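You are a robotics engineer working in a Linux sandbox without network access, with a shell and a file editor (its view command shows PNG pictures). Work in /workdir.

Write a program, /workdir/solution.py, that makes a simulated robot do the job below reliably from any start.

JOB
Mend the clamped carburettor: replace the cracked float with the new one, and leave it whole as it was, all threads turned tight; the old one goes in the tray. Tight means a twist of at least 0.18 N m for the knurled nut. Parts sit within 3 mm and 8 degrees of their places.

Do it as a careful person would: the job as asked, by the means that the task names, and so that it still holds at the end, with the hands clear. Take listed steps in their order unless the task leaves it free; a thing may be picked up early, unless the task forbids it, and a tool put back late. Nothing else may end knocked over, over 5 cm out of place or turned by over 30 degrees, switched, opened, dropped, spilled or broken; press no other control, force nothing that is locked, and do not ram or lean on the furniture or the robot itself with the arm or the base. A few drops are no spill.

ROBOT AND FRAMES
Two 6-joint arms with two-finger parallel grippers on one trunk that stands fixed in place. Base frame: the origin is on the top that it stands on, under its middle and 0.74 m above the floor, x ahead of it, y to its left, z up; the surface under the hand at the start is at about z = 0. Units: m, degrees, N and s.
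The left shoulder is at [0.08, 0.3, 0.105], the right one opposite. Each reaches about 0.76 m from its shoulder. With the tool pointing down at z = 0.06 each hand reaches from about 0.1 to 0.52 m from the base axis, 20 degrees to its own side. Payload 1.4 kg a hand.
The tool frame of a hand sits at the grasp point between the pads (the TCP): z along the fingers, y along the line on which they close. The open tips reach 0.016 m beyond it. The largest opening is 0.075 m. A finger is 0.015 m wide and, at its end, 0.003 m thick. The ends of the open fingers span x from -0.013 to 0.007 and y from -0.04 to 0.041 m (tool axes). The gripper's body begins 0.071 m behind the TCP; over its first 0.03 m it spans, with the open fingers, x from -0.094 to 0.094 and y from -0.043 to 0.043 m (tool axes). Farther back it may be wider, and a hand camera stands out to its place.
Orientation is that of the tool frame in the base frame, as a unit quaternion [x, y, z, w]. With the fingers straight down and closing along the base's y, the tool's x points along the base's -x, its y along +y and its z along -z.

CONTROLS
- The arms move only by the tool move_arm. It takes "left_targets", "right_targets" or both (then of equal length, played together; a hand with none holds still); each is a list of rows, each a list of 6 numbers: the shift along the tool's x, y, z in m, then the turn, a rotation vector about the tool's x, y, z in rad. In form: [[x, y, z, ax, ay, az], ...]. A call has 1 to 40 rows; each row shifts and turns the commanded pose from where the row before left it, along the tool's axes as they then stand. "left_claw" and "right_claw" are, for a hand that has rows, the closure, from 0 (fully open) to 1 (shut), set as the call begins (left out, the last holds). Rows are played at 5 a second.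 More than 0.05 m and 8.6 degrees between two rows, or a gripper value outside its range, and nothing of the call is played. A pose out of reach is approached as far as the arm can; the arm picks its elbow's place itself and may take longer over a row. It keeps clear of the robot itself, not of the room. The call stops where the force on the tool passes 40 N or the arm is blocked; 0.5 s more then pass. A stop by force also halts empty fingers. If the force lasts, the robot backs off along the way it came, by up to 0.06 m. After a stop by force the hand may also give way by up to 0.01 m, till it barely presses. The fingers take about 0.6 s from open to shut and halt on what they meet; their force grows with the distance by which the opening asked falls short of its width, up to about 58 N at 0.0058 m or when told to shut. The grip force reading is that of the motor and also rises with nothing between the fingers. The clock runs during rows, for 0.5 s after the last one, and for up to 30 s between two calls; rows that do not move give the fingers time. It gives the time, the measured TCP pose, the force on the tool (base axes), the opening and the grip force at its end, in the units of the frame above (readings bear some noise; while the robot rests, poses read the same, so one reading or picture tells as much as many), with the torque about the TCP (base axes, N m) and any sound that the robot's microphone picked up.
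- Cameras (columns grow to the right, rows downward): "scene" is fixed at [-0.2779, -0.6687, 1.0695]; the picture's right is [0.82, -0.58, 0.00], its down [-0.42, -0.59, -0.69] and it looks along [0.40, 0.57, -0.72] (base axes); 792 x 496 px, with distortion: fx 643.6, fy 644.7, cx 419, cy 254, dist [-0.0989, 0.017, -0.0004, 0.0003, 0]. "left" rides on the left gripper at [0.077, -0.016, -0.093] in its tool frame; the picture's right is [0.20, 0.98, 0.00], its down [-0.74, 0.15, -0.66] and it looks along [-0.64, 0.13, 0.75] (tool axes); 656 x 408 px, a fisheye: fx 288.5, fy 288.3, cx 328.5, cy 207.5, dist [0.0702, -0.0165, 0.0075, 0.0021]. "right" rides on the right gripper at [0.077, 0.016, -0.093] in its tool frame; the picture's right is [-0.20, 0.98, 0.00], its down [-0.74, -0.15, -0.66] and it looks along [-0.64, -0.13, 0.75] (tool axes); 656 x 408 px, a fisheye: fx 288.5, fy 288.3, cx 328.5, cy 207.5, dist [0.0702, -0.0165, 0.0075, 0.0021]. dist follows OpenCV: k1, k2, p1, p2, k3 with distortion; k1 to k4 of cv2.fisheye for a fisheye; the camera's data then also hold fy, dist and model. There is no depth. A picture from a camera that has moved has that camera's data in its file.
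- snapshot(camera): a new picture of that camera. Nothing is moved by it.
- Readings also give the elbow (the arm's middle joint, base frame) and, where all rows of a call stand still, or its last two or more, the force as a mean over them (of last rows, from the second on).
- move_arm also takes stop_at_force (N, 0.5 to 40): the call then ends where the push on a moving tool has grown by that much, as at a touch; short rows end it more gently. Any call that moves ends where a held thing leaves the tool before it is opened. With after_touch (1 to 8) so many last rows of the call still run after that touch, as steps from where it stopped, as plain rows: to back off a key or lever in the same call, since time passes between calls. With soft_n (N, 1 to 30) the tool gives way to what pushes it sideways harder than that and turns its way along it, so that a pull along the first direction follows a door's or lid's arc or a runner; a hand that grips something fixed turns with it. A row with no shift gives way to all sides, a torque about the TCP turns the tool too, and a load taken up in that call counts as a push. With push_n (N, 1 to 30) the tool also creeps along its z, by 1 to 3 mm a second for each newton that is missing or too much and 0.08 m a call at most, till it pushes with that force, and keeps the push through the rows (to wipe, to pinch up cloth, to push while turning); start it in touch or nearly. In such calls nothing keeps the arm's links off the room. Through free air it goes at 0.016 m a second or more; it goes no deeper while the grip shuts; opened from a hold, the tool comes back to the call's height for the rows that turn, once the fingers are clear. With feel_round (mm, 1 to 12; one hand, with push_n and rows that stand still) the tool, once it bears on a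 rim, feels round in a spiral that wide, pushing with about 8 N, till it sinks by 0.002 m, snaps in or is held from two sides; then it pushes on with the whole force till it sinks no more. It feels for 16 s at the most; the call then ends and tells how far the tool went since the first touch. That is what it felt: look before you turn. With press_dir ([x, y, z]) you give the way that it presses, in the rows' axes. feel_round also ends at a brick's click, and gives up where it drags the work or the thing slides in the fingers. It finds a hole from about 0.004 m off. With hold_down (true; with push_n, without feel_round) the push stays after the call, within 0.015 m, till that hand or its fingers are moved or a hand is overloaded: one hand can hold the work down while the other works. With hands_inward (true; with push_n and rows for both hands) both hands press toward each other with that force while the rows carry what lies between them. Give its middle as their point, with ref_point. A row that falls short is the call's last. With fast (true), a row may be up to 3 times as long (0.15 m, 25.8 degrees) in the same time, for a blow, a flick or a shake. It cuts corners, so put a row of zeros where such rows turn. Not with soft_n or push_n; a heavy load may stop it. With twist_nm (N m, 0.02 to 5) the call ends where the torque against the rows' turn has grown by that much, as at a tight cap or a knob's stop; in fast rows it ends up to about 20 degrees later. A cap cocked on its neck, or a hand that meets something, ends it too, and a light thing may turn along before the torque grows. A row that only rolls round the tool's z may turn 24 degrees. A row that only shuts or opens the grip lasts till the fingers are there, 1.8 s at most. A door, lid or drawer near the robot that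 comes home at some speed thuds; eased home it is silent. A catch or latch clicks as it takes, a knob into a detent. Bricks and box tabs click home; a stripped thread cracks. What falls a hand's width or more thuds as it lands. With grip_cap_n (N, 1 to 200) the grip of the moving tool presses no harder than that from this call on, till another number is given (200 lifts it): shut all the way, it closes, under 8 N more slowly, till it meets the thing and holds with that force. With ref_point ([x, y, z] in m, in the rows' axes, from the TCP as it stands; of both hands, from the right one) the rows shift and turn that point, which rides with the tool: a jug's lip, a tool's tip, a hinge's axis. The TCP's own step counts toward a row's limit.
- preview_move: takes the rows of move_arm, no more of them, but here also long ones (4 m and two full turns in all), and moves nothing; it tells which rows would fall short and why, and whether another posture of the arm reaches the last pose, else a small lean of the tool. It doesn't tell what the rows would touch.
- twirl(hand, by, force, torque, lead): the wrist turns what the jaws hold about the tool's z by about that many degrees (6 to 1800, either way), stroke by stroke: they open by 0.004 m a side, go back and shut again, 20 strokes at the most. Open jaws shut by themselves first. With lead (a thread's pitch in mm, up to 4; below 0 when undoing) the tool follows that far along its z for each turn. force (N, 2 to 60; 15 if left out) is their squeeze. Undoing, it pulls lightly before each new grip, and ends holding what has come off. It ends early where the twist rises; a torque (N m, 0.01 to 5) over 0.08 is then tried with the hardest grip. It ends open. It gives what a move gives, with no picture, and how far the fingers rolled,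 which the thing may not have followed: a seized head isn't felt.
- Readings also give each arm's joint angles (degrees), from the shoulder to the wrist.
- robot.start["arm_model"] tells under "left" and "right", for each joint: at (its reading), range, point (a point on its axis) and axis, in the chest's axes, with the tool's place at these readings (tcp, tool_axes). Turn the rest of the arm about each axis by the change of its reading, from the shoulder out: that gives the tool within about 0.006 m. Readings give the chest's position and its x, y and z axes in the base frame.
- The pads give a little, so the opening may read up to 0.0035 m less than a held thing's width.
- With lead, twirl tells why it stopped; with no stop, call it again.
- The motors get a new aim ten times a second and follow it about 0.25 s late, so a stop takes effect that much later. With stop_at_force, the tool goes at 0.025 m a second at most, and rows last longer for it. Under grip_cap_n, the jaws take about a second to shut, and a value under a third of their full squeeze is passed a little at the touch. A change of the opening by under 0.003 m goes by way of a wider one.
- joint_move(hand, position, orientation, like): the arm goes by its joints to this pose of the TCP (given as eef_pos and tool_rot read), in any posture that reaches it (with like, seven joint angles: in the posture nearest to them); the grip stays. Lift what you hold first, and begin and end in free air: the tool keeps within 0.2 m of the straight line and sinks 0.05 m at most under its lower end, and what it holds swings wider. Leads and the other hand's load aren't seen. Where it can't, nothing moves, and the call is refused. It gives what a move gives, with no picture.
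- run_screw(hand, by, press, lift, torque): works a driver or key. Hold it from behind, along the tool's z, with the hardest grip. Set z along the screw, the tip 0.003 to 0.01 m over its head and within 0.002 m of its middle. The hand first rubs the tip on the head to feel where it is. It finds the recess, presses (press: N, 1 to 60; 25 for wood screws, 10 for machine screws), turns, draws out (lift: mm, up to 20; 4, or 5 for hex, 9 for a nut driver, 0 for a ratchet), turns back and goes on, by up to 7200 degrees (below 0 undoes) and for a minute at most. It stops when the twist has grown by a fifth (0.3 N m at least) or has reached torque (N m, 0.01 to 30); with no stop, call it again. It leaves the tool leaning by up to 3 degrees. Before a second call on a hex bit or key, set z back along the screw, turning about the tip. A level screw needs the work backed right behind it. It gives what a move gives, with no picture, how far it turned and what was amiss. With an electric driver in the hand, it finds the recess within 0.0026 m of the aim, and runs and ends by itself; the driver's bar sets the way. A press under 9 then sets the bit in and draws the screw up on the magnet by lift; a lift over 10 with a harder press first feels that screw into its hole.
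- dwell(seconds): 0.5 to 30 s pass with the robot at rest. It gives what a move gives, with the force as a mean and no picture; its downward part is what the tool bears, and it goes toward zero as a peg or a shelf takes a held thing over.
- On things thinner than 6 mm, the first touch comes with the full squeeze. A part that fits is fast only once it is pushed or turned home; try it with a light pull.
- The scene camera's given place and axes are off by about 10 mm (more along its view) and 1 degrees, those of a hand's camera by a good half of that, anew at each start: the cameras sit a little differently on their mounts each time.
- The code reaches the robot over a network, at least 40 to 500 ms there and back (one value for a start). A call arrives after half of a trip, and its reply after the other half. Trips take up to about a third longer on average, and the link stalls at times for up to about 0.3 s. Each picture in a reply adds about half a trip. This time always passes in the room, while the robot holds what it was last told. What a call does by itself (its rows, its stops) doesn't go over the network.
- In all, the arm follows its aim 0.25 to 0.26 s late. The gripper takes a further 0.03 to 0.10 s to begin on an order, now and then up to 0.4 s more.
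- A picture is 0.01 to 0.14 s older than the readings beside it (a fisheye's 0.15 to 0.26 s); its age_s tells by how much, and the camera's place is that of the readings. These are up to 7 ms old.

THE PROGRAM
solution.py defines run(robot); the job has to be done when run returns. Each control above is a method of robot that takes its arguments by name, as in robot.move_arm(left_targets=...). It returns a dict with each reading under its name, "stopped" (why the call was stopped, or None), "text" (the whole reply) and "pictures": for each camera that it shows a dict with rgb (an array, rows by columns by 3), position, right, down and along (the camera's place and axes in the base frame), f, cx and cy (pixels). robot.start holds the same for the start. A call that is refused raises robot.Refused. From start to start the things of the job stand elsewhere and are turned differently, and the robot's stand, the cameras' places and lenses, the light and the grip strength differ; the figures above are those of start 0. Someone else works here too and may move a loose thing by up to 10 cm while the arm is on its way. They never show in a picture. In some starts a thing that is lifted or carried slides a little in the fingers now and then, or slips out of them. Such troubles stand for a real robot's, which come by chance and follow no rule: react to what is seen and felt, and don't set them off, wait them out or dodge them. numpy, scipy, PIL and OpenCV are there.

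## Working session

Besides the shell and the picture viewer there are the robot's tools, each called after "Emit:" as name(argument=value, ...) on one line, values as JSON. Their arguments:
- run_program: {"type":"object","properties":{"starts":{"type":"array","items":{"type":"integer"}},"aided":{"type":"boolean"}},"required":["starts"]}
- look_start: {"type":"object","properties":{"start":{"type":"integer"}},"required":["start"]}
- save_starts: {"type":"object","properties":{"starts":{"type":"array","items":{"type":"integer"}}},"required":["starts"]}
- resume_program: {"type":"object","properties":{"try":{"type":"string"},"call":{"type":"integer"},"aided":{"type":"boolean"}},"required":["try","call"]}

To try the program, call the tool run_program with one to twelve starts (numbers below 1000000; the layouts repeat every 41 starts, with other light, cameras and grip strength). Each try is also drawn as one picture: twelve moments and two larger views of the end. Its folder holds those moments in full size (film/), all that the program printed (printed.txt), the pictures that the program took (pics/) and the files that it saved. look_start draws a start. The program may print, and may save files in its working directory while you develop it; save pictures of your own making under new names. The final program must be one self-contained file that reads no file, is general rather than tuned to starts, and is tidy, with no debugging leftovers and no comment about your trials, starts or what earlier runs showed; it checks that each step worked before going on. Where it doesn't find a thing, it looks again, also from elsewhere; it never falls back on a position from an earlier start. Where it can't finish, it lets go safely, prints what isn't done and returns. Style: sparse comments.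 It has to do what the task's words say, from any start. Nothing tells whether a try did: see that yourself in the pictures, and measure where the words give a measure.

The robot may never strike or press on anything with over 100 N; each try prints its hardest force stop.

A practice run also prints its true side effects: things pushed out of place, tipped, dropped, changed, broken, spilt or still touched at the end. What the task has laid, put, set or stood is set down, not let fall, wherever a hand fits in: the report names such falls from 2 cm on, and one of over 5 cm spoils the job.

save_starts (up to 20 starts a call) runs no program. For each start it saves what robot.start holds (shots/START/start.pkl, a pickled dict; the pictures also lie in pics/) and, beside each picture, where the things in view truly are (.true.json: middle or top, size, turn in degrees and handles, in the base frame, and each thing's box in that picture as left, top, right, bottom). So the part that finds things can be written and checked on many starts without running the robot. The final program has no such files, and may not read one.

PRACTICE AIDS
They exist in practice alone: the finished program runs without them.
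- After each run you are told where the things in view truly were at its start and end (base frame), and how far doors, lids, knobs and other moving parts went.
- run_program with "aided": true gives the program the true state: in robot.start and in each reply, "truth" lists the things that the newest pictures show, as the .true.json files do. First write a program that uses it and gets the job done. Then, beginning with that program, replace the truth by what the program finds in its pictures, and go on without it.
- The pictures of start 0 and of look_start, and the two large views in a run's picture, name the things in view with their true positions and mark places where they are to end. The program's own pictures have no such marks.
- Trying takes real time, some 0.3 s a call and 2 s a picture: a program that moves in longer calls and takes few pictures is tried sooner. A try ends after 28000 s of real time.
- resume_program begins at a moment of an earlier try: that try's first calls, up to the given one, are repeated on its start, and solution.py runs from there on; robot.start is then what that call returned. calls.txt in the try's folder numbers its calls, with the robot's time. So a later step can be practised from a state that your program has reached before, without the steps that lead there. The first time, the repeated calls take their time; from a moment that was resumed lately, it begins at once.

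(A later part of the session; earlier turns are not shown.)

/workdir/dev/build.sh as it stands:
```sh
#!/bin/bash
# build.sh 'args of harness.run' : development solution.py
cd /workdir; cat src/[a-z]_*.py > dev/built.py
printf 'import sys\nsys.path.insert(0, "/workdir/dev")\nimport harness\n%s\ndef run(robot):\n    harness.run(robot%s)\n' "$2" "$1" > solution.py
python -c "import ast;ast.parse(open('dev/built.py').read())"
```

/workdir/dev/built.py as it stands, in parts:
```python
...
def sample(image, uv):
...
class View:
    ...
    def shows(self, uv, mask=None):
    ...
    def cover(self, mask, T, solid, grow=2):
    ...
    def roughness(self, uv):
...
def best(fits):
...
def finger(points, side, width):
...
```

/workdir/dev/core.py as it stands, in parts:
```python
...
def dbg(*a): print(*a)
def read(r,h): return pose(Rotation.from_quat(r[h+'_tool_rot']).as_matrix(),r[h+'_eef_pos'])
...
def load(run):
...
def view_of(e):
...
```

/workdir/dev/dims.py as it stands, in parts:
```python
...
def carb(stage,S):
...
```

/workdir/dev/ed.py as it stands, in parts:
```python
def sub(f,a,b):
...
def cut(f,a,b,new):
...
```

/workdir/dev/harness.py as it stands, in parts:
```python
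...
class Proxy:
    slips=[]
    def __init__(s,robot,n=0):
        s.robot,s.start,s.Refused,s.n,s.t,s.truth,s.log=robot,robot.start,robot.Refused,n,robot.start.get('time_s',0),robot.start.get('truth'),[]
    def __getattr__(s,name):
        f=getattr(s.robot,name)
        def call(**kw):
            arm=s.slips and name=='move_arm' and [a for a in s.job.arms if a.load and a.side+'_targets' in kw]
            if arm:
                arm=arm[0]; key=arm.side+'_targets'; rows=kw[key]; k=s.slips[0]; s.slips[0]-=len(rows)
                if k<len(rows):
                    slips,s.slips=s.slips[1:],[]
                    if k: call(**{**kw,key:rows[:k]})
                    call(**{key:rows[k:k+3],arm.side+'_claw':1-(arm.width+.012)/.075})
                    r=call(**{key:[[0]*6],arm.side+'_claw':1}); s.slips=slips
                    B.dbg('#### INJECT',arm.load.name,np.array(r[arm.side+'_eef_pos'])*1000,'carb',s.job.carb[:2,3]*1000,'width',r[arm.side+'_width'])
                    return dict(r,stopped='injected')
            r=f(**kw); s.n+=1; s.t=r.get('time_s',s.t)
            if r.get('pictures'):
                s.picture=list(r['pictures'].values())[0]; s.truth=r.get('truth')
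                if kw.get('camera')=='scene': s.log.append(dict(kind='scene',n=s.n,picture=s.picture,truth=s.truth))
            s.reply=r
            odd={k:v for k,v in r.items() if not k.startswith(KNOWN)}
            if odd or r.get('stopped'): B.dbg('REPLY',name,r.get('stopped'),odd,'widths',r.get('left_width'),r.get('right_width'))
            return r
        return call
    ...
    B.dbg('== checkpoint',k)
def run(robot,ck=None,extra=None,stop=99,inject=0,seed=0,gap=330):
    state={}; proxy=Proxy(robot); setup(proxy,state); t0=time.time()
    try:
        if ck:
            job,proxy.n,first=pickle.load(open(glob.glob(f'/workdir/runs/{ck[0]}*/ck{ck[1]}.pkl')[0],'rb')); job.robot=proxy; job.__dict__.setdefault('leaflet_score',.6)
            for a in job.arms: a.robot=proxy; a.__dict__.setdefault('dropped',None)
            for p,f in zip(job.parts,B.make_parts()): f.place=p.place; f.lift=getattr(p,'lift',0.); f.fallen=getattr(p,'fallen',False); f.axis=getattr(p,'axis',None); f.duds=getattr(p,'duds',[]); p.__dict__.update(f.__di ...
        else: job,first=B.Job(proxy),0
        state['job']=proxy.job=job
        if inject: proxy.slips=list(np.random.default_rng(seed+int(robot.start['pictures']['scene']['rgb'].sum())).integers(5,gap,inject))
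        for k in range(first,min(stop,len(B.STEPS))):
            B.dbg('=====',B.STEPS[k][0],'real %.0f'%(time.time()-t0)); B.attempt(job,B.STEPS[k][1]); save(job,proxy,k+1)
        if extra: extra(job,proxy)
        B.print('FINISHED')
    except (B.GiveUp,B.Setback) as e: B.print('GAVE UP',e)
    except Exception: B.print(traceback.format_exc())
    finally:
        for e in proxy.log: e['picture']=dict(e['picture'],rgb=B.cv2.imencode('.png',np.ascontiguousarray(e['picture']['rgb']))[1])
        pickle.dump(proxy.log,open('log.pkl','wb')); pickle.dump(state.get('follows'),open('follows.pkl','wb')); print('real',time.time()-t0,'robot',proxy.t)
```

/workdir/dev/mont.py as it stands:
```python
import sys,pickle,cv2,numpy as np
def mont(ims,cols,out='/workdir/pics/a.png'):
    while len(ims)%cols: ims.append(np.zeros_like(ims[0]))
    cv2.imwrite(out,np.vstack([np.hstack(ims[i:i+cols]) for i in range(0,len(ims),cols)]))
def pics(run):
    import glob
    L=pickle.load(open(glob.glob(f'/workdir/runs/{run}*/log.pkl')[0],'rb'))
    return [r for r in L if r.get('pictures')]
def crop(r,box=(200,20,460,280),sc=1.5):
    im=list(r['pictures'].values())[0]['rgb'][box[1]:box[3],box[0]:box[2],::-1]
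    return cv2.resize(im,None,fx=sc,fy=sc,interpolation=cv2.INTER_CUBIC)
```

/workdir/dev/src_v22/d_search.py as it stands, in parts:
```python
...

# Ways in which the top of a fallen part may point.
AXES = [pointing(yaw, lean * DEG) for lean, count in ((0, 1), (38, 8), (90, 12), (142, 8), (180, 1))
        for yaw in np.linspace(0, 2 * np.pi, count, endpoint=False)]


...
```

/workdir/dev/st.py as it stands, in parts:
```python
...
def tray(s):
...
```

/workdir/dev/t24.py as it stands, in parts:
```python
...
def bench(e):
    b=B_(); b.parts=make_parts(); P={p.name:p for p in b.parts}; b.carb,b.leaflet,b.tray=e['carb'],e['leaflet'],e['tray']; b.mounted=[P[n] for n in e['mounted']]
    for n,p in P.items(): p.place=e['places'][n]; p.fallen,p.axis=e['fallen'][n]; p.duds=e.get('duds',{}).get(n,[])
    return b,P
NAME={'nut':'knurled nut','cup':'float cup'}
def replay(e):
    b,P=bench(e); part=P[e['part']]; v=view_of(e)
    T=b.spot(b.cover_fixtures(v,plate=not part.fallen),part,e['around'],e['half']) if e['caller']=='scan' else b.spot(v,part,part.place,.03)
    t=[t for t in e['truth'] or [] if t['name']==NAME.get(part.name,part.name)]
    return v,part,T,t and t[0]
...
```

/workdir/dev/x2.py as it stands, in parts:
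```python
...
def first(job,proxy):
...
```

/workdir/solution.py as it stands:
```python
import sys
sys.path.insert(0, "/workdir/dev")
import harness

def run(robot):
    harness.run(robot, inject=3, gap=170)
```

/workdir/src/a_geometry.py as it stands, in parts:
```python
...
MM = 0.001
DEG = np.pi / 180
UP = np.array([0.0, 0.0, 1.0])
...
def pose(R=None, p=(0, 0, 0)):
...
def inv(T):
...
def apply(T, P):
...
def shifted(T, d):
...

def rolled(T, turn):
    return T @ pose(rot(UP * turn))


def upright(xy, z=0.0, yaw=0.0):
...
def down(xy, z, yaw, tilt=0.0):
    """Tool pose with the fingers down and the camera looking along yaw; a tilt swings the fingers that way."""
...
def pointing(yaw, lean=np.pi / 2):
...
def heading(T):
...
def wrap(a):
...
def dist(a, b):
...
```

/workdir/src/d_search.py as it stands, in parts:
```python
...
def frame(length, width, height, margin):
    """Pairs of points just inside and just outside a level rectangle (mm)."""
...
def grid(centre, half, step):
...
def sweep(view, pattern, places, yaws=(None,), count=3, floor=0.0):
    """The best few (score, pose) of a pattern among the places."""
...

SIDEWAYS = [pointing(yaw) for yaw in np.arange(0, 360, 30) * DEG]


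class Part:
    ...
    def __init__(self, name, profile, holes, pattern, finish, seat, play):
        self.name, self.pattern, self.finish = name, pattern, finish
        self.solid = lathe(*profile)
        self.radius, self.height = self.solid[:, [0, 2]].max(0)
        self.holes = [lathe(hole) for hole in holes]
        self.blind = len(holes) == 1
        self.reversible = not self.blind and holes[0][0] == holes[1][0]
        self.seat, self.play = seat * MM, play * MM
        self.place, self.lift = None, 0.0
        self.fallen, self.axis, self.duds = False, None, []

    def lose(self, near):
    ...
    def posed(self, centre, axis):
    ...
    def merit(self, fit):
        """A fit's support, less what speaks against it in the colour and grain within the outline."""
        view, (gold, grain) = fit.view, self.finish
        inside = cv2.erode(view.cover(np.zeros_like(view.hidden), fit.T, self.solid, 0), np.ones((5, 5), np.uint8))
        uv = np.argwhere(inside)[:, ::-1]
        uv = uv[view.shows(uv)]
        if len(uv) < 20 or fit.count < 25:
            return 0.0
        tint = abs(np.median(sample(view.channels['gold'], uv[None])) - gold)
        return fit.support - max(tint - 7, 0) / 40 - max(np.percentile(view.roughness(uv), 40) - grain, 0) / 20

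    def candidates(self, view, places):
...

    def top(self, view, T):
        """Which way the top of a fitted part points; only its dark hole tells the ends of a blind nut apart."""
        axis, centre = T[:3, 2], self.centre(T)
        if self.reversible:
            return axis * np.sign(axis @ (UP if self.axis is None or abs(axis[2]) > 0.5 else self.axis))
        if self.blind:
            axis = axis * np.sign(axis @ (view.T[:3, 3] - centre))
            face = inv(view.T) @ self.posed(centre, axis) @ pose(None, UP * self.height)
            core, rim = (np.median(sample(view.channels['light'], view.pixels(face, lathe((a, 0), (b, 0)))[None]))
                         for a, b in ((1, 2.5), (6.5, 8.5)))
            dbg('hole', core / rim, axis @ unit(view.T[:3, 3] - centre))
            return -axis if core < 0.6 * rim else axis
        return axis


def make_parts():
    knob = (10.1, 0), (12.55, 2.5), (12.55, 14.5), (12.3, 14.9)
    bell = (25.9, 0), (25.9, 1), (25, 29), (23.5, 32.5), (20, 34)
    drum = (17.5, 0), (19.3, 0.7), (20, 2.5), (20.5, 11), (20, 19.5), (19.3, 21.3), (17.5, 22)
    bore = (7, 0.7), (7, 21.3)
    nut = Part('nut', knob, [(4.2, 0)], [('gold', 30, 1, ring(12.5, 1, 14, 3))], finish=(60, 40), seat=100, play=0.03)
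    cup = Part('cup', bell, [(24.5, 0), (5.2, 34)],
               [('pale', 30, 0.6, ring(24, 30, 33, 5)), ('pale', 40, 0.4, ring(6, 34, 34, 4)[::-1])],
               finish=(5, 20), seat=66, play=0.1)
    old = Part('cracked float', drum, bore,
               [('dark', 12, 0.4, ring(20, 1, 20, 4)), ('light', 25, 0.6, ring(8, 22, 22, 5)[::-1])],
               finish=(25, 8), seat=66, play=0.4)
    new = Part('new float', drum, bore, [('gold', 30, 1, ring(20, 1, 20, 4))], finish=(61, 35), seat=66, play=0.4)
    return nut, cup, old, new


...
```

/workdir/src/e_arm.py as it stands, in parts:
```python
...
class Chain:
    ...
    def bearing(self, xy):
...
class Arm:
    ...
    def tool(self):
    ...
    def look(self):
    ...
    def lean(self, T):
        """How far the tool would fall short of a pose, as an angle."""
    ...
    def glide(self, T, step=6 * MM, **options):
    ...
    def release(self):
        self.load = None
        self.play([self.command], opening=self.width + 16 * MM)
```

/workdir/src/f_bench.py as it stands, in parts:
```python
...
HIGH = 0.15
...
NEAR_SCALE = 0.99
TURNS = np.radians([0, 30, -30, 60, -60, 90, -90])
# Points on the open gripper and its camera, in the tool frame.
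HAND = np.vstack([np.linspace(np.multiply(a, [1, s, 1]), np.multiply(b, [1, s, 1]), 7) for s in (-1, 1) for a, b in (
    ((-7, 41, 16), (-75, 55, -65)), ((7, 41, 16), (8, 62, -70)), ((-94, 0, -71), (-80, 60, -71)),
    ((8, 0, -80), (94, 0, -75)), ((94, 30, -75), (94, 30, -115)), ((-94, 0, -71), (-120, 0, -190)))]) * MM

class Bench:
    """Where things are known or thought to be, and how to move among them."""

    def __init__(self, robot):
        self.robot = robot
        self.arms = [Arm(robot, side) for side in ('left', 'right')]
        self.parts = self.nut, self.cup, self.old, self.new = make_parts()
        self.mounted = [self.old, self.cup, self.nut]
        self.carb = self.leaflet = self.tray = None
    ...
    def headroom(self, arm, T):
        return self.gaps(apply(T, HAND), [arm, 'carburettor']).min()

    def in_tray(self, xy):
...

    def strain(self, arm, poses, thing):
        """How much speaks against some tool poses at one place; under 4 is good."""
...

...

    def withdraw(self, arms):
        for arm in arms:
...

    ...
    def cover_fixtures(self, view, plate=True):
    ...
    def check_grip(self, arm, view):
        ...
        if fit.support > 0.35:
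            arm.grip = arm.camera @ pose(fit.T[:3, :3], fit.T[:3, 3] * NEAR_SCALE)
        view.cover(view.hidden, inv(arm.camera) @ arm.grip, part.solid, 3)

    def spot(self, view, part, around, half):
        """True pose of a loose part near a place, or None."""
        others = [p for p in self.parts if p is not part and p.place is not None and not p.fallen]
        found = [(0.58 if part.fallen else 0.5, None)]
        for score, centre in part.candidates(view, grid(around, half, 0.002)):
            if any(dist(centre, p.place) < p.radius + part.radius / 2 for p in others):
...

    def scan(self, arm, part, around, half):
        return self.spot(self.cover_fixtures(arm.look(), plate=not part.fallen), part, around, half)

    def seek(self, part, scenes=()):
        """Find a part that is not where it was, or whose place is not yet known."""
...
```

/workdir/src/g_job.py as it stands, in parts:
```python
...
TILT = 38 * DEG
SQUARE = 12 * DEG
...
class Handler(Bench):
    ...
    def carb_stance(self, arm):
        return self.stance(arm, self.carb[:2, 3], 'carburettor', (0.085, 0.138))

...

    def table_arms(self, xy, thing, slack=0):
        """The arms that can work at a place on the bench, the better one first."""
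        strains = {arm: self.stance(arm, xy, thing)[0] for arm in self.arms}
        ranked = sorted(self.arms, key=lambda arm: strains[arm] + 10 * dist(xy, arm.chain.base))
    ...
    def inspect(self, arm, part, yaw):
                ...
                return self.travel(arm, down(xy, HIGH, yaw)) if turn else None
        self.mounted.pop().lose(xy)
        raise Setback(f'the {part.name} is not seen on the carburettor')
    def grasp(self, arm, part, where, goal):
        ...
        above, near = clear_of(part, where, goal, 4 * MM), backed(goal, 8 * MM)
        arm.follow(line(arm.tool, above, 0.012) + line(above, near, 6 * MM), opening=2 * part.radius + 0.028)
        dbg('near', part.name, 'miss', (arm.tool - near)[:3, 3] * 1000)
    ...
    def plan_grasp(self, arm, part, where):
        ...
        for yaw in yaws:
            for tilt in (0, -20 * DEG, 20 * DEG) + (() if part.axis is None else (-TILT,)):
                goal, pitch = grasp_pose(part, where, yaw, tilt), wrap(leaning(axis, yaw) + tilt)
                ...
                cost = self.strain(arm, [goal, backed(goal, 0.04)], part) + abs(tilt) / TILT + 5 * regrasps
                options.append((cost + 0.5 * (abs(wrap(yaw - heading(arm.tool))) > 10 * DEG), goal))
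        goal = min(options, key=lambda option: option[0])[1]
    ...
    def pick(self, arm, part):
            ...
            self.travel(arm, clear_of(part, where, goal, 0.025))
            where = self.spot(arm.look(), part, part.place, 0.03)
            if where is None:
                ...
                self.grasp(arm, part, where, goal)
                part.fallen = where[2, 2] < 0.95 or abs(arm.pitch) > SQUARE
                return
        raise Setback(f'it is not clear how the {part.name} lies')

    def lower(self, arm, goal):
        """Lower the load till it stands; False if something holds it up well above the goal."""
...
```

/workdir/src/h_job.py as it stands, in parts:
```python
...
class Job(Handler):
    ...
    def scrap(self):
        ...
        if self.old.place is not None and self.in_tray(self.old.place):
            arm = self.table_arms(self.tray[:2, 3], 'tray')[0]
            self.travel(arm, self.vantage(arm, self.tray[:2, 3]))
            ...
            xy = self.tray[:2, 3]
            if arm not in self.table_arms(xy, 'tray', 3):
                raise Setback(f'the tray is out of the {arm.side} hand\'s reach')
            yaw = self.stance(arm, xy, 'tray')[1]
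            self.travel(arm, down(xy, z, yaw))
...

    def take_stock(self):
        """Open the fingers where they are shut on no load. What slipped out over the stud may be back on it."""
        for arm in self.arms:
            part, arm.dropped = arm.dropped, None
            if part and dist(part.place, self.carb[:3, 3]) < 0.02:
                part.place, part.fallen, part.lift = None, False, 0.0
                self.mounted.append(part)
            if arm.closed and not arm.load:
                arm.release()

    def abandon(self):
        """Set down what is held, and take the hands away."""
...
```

View /tmp/m.png

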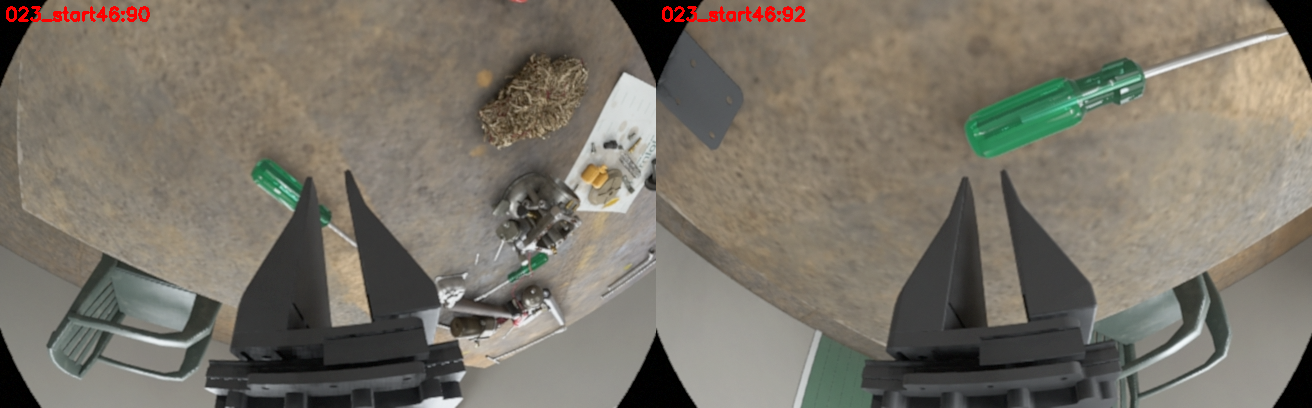

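```bash
cd /workdir/dev; cat > t25.py <<'EOF'
from t24 import *
from multiprocessing import Pool
def one(e):
    t=[t for t in e['truth'] or [] if t['name']==NAME.get(e['part'],e['part'])]
    if not t: return
    b,P=bench(e); part=P[e['part']]; part.fallen=False; v=view_of(e)
    if t[0]['tilt']>5: return
    T=b.spot(v,part,np.array(t[0]['centre'][:2]),.03)
    if T is None: return
    inside=cv2.erode(v.cover(np.zeros_like(v.hidden),inv(v.T)@T,part.solid,0),np.ones((5,5),np.uint8)); uv=np.argwhere(inside)[:,::-1]; uv=uv[v.shows(uv)]
    rgb=v.rgb[uv[:,1],uv[:,0]]; tot=rgb.sum(1)+30
    return part.name,np.median(300*(rgb[:,1]-rgb[:,2])/tot),np.median(300*(rgb[:,0]-rgb[:,1])/tot)
import core,t24
core.dbg=t24.dbg=lambda *a:None
E=[]
for r in ('017','018','021','023'):
    for e in load(r):
        if e['kind']=='hand' and e['caller'] in('scan','pick','spot') and e['part']:
            e.setdefault('fallen',{n:(False,None) for n in e['places']}); E.append(e)
with Pool(2) as p: R=[r for r in p.map(one,E) if r]
for n in set(r[0] for r in R):
    A=np.array([r[1:] for r in R if r[0]==n]); print(n,len(A),np.percentile(A,[0,5,50,95,100],0).T)
EOF
time python t25.py | tail -12
```

```text
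multiprocessing.pool.RemoteTraceback: 
"""
Traceback (most recent call last):
  File "/workdir/dev/t25.py", line 6, in one
    b,P=bench(e); part=P[e['part']]; part.fallen=False; v=view_of(e)
        ~~~~~^^^
  File "/workdir/dev/t24.py", line 7, in bench
    b=B_(); b.parts=make_parts(); P={p.name:p for p in b.parts}; b.carb,b.leaflet,b.tray=e['carb'],e['leaflet'],e['tray']; b.mounted=[P[n] for n in e['mounted']]
                                                                                                                ~^^^^^^^^
KeyError: 'tray'
"""

The above exception was the direct cause of the following exception:

Traceback (most recent call last):
  File "/workdir/dev/t25.py", line 20, in <module>
    with Pool(2) as p: R=[r for r in p.map(one,E) if r]
                                     ~~~~~^^^^^^^
KeyError: 'tray'

real	0m4.108s
user	0m5.380s
sys	0m0.703s
```

```bash
cd /workdir/dev; sed -i "s/e\['tray'\]/e.get('tray')/; s/p.place=e\['places'\]\[n\]/p.place=e.get('places',{}).get(n)/; s/e\['fallen'\]\[n\]/e.get('fallen',{}).get(n,(False,None))/" t24.py; sed -i "s/e.setdefault('fallen',{n:(False,None) for n in e\['places'\]}); //; s/and e\['part'\]:/and e.get('part'):/" t25.py; time python t25.py | tail -12
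```

```text
new float 59 [[56.15 58.24 61.43 65.12 66.39]
 [18.45 22.84 29.03 35.74 45.79]]
cup 48 [[-0.4   1.92  5.74 12.33 13.22]
 [-3.01 -0.56  3.5   9.76 14.84]]
cracked float 9 [[25.68 26.56 28.43 32.6  32.63]
 [19.35 20.15 22.22 24.3  24.38]]
nut 74 [[48.6  53.87 60.36 64.93 65.9 ]
 [13.2  14.81 24.6  36.18 44.62]]
real	0m9.068s
user	0m16.289s
sys	0m0.384s
```

```bash
cd /workdir/dev; python - <<'EOF'
from ed import *
sub('a_geometry.py','''def rolled(T, turn):''','''def farther(T, factor):
    return pose(T[:3, :3], T[:3, 3] * factor)


def rolled(T, turn):''')
sub('f_bench.py','pose(fit.T[:3, :3], fit.T[:3, 3] * NEAR_SCALE)','farther(fit.T, NEAR_SCALE)')
sub('d_search.py','''SIDEWAYS = [pointing(yaw) for yaw in np.arange(0, 360, 30) * DEG]
''','''# Ways in which the top of a fallen part may point.
SIDEWAYS = [pointing(yaw) for yaw in np.arange(0, 360, 30) * DEG]
ANY_WAY = [UP, -UP] + [pointing(yaw, lean * DEG) for lean in (22, 90, 158) for yaw in np.arange(0, 360, 45) * DEG]
''')
sub('d_search.py','view, (gold, grain) = fit.view, self.finish','view, (*tints, grain) = fit.view, self.finish')
sub('d_search.py','''        tint = abs(np.median(sample(view.channels['gold'], uv[None])) - gold)
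        return fit.support - max(tint - 7, 0) / 40 - max(np.percentile(view.roughness(uv), 40) - grain, 0) / 20
''','''        tint = np.abs(np.subtract([np.median(sample(view.channels[c], uv[None])) for c in ('gold', 'scarlet')], tints))
        rough = np.percentile(view.roughness(uv), 40) - grain
        return fit.support - np.maximum(tint - [7, 20], 0).sum() / 40 - max(rough, 0) / 20
''')
sub('d_search.py','finish=(60, 40)','finish=(60, -35, 40)')
sub('d_search.py','finish=(5, 20)','finish=(5, -2, 20)')
sub('d_search.py','finish=(25, 8)','finish=(26, -6, 8)')
sub('d_search.py','finish=(61, 35)','finish=(61, -32, 35)')
sub('d_search.py','''    def top(self, view, T):''','''    def loose_fits(self, view, centres):
        """Fits of the part leaning any way, round some likely centres."""
        rough = [Fit(view, self.model, inv(view.T) @ self.posed(centre, axis), np.ones(6), 12, ())
                 for centre in centres for axis in ANY_WAY]
        for start in sorted(rough, key=lambda fit: -fit.contrast)[:10]:
            yield best(Fit(view, self.model, farther(start.T, factor), [8 * MM] * 3 + [8 * DEG] * 2 + [1e-4], 3)
                       for factor in (0.94, 1, 1.06))

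    def top(self, view, T):''')
sub('f_bench.py','''        others = [p for p in self.parts if p is not part and p.place is not None and not p.fallen]
''','''        others = [p for p in self.parts if p is not part and p.place is not None and not p.fallen
                  and abs(p.finish[0] - part.finish[0]) < 10]
''')
cut('f_bench.py','    def scan(self','    def seek(self','''    def perched(self, view, part):
        """True pose of a part that has fallen on top of the carburettor, or None."""
        xy, found = self.carb[:2, 3], [(0.62, None)]
        starts = [T for _, T in sweep(view, part.pattern, grid(xy, 0.024, 0.002), count=1, floor=part.seat + 3 * MM)]
        for fit in part.loose_fits(view, [part.centre(T) for T in starts + [upright(xy, part.seat + 3 * MM)]]):
            T = view.T @ fit.T
            dbg('perched', part.name, np.array(fit.shares), fit.count, (part.centre(T) - [*xy, 0]) * 1000, T[:3, 2], part.merit(fit))
            if self.on_carb(part.centre(T)) and -0.012 < apply(T, part.solid)[:, 2].min() - part.seat < 0.028:
                found.append((part.merit(fit), T))
        T = max(found, key=lambda f: f[0])[1]
        return T if T is None else part.posed(part.centre(T), part.top(view, T))

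    def scan(self, arm, part, around, half):
        view, found = arm.look(), None
        if part.fallen and dist(arm.tool[:3, 3], self.carb[:3, 3]) < 0.06 and arm.tool[2, 3] > 0.11:
            found = self.perched(view, part)
        if found is None:
            found = self.spot(self.cover_fixtures(view, not part.fallen) if half > 0.05 else view, part, around, half)
        return found

''')
sub('g_job.py','self.spot(arm.look(), part, part.place, 0.03)','self.scan(arm, part, part.place, 0.03)')
cut('f_bench.py','# Points on the open gripper','class Bench','''# Points on a finger, and on the gripper's body and camera, in the tool frame.
FINGER, WRIST = (np.vstack([np.linspace(a, b, 7) for a, b in lines]) * MM for lines in (
    (((-7, 3, 16), (-75, 18, -65)), ((7, 3, 16), (8, 25, -70))),
    (((-94, 0, -71), (-80, 60, -71)), ((8, 0, -80), (94, 0, -75)), ((94, 30, -75), (94, 30, -115)),
     ((-94, 0, -71), (-120, 0, -190)))))


def hand(opening=OPEN):
    return np.vstack([points for side in (-1, 1) for points in (finger(FINGER, side, opening), finger(WRIST, side, 0))])


''')
sub('f_bench.py','apply(T, HAND), [arm, \'carburettor\']','apply(T, hand()), [arm, \'carburettor\']')
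cut('f_bench.py','    def strain(self','    def withdraw','''    def on_carb(self, xy):
        return dist(xy, self.carb[:3, 3]) < 0.03

    def strain(self, arm, poses, part=None):
        """How much speaks against some tool poses at one place; under 4 is good."""
        xy, yaw = poses[0][:2, 3], heading(poses[0])
        ignore = [arm, part] + ['tray'] * int(self.in_tray(xy)) + ['carburettor'] * self.on_carb(xy)
        gaps = np.min([self.gaps(apply(T, hand(part.opening if part else OPEN)), ignore) for T in poses], 0)
        snags = sum(dist(xy, T[:3, 3]) < 0.03 and abs(wrap(heading(T) - yaw)) < 20 * DEG for T in arm.snags)
        turn = abs(wrap(yaw - arm.chain.bearing(xy)))
        return turn / 2 + arm.lean(poses[-1]) / DEG + np.maximum(0.02 - gaps, 0).sum() / 0.006 + 4 * snags

    def stance(self, arm, xy, part=None):
        """Strain and heading of the best way for this arm to work at a place from straight above."""
        heights = (0.085, 0.138) if self.on_carb(xy) else (0.02, 0.055)
        return min((self.strain(arm, [down(xy, z, yaw) for z in heights], part), yaw)
                   for yaw in arm.chain.bearing(xy) + TURNS)

''')
sub('d_search.py','''        self.holes = [lathe''','''        self.opening = min(2 * self.radius + 0.028, OPEN)
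        self.holes = [lathe''')
sub('g_job.py','opening=2 * part.radius + 0.028','opening=part.opening')
sub('g_job.py',"self.stance(arm, self.carb[:2, 3], 'carburettor', (0.085, 0.138))","self.stance(arm, self.carb[:2, 3])")
sub('g_job.py','''    def table_arms(self, xy, thing, slack=0):
        """The arms that can work at a place on the bench, the better one first."""
        strains = {arm: self.stance(arm, xy, thing)[0] for arm in self.arms}''','''    def table_arms(self, xy, part=None, slack=0):
        """The arms that can work at a place on the bench, the better one first."""
        strains = {arm: self.stance(arm, xy, part)[0] for arm in self.arms}''')
sub('g_job.py','for tilt in (0, -20 * DEG, 20 * DEG) + (() if part.axis is None else (-TILT,)):','for tilt in (0, -20 * DEG, 20 * DEG, -TILT, TILT):')
sub('g_job.py','''                options.append((cost + 0.5''','''                cost += 6 * (abs(tilt) == TILT and part.axis is None)
                options.append((cost + 0.5''')
sub('g_job.py','''                part.fallen = where[2, 2] < 0.95 or abs(arm.pitch) > SQUARE
                return
''','''                part.fallen = where[2, 2] < 0.95 or abs(arm.pitch) > SQUARE
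                if self.on_carb(goal[:3, 3]):
                    arm.glide(shifted(arm.tool, UP * max(HIGH - arm.tool[2, 3], 0.01)), 5 * MM)
                return
''')
sub('g_job.py','''        self.mounted.pop().lose(xy)''','''        self.mounted.pop().lose(xy)''')
s=open('../src/h_job.py').read()
s=s.replace("self.table_arms(self.tray[:2, 3], 'tray')","self.table_arms(self.tray[:2, 3], self.old)").replace("self.table_arms(xy, 'tray', 3)","self.table_arms(xy, self.old, 3)").replace("self.stance(arm, xy, 'tray')","self.stance(arm, xy, self.old)")
open('../src/h_job.py','w').write(s)
cut('h_job.py','    def take_stock','    def abandon','''    def take_stock(self):
        """Open the fingers where they are shut on no load. What slipped out near the carburettor may lie on it."""
        for arm in self.arms:
            part, arm.dropped = arm.dropped, None
            if part and dist(part.place, self.carb[:3, 3]) < 0.1:
                part.lose(self.carb[:3, 3])
            if arm.closed and not arm.load:
                arm.release()

''')
sub('e_arm.py','opening=self.width + 16 * MM)','opening=max(self.width, 0.025) + 16 * MM)')
s=open('x4.py').read().replace('B.HAND','B.hand()'); open('x4.py','w').write(s)
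s=open('t24.py').read()
s=s.replace("""    T=b.spot(b.cover_fixtures(v,plate=not part.fallen),part,e['around'],e['half']) if e['caller']=='scan' else b.spot(v,part,part.place,.03)
""","""    class A: tool=e['tool']; look=lambda:v
    T=b.scan(A,part,e['around'] if e.get('around') is not None else part.place,e.get('half') or .03)
""")
open('t24.py','w').write(s)
EOF
grep -n "HAND\|'tray'" ../src/*.py; time python t24.py 023_start43:58 023_start43:64 023_start46:90 023_start41:94| cut -c1-200 | awk '{ if (($1!="spot" && $1!="perched") || $NF>0.5) print }'
```

```text
../src/f_bench.py:40:        if self.tray is not None and 'tray' not in ignore:
../src/f_bench.py:63:        ignore = [arm, part] + ['tray'] * int(self.in_tray(xy)) + ['carburettor'] * self.on_carb(xy)
../src/f_bench.py:123:        dbg('tray', score, T[:2, 3], 'plates', [(round(s, 2), T[:2, 3]) for s, T in plates])
../src/f_bench.py:329:        dbg('tray', score, fit.support, fit.count, found[:3, 3] * 1000)
perched nut [0.95] 58 [  9.35  10.14 113.46] [0.27 0.18 0.95] 0.9482758620689655
perched nut [0.93] 57 [  8.9   11.17 115.08] [0.04 0.41 0.91] 0.9298245614035088
perched nut [0.93] 58 [  9.33  10.05 113.4 ] [0.21 0.12 0.97] 0.9310344827586207
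perched nut [0.77] 60 [  9.39  14.89 118.52] [-0.49  0.1   0.86] 0.7666666666666667
perched nut [0.91] 57 [  8.49  12.27 116.55] [-0.04  0.46  0.89] 0.9122807017543859
perched nut [0.98] 58 [  9.12  10.88 114.45] [0.32 0.12 0.94] 0.9827586206896551
perched nut [0.81] 58 [ 10.03   8.74 113.06] [-0.59  0.75  0.28] 0.8103448275862069
perched nut [0.93] 59 [  9.14  10.67 114.26] [0.29 0.08 0.95] 0.9322033898305084
perched nut [0.62] 60 [ 10.29   6.19 104.39] [0.16 0.98 0.09] 0.6166666666666667
hole 0.98162806 0.7589353331925492
023_start43:58 nut (array([162.8 ,  28.91, 114.45]), array([0.32, 0.12, 0.94])) {'name': 'knurled nut', 'centre': [0.159, 0.017, 0.111], 'size': [0.026, 0.026, 0.015], 'yaw': 99.0, 'tilt': 20, 'foot_tTraceback (most recent call last):
  File "/workdir/dev/t24.py", line 21, in <module>
    v,part,T,t=replay(e); print(a,part.name,T is not None and (part.centre(T)*1000,T[:3,2]),t)
               ~~~~~~^^^
  File "/workdir/dev/t24.py", line 12, in replay
    b,P=bench(e); part=P[e['part']]; v=view_of(e)
                       ~^^^^^^^^^^^
KeyError: None

real	0m0.774s
user	0m0.883s
sys	0m0.068s
```

View /tmp/m.png

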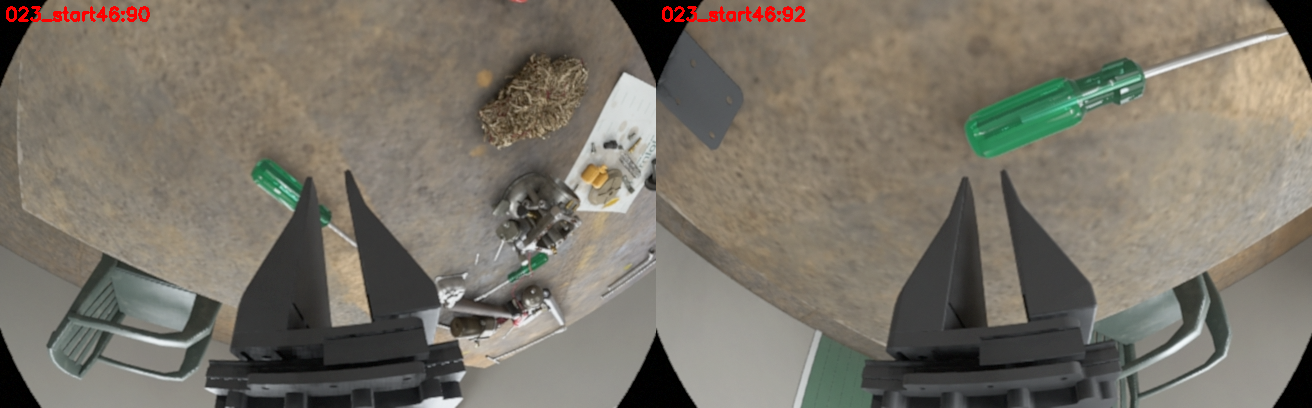

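```bash
cd /workdir/dev; python - <<'EOF'
s=open('harness.py').read()
s=s.replace("if a.load and a.side+'_targets' in kw]","if a.load and a.side+'_targets' in kw and B.dist(a.tool[:3,3],s.job.carb[:3,3])<s.near]")
s=s.replace("    slips=[]\n","    slips=[]; near=9\n")
s=s.replace("seed=0,gap=330):","seed=0,gap=330,near=9,skip=()):")
s=s.replace("        if inject: proxy.slips","        proxy.near=near\n        if inject and not any(s in os.getcwd() for s in skip): proxy.slips")
s=s.replace("k=s.slips[0]; s.slips[0]-=len(rows)\n                if k<len(rows):","k=s.slips[0]; m=len(rows) if s.near>1 else min(len(rows),12); s.slips[0]-=m\n                if k<m:")
open('harness.py','w').write(s)
EOF
cd ..; dev/build.sh ', inject=3, gap=75, near=0.03' ''; cat > dev/sum.sh <<'EOF'
#!/bin/bash
# sum.sh run_start [from call] [lines]
grep -E '>>>|INJECT|plan|truth|REPLY|gauge|grasp|shut|park|lower|pull|entry|seat|circled|nut down' /workdir/runs/$1/dbg.txt | awk -v n=${2:-0} '{c=substr($1,2)+0} c>=n' | sed 's/tray\[[^]]*\]//; s/; the commanded pose is now the measured one//' | awk '/truth/{k=$0; sub(/^[^]]*\]/,"",k); if(k==last) next; last=k} {print}' | head -${3:-40} | cut -c1-170
EOF
chmod +x dev/sum.sh
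```

```text
(no output)
```

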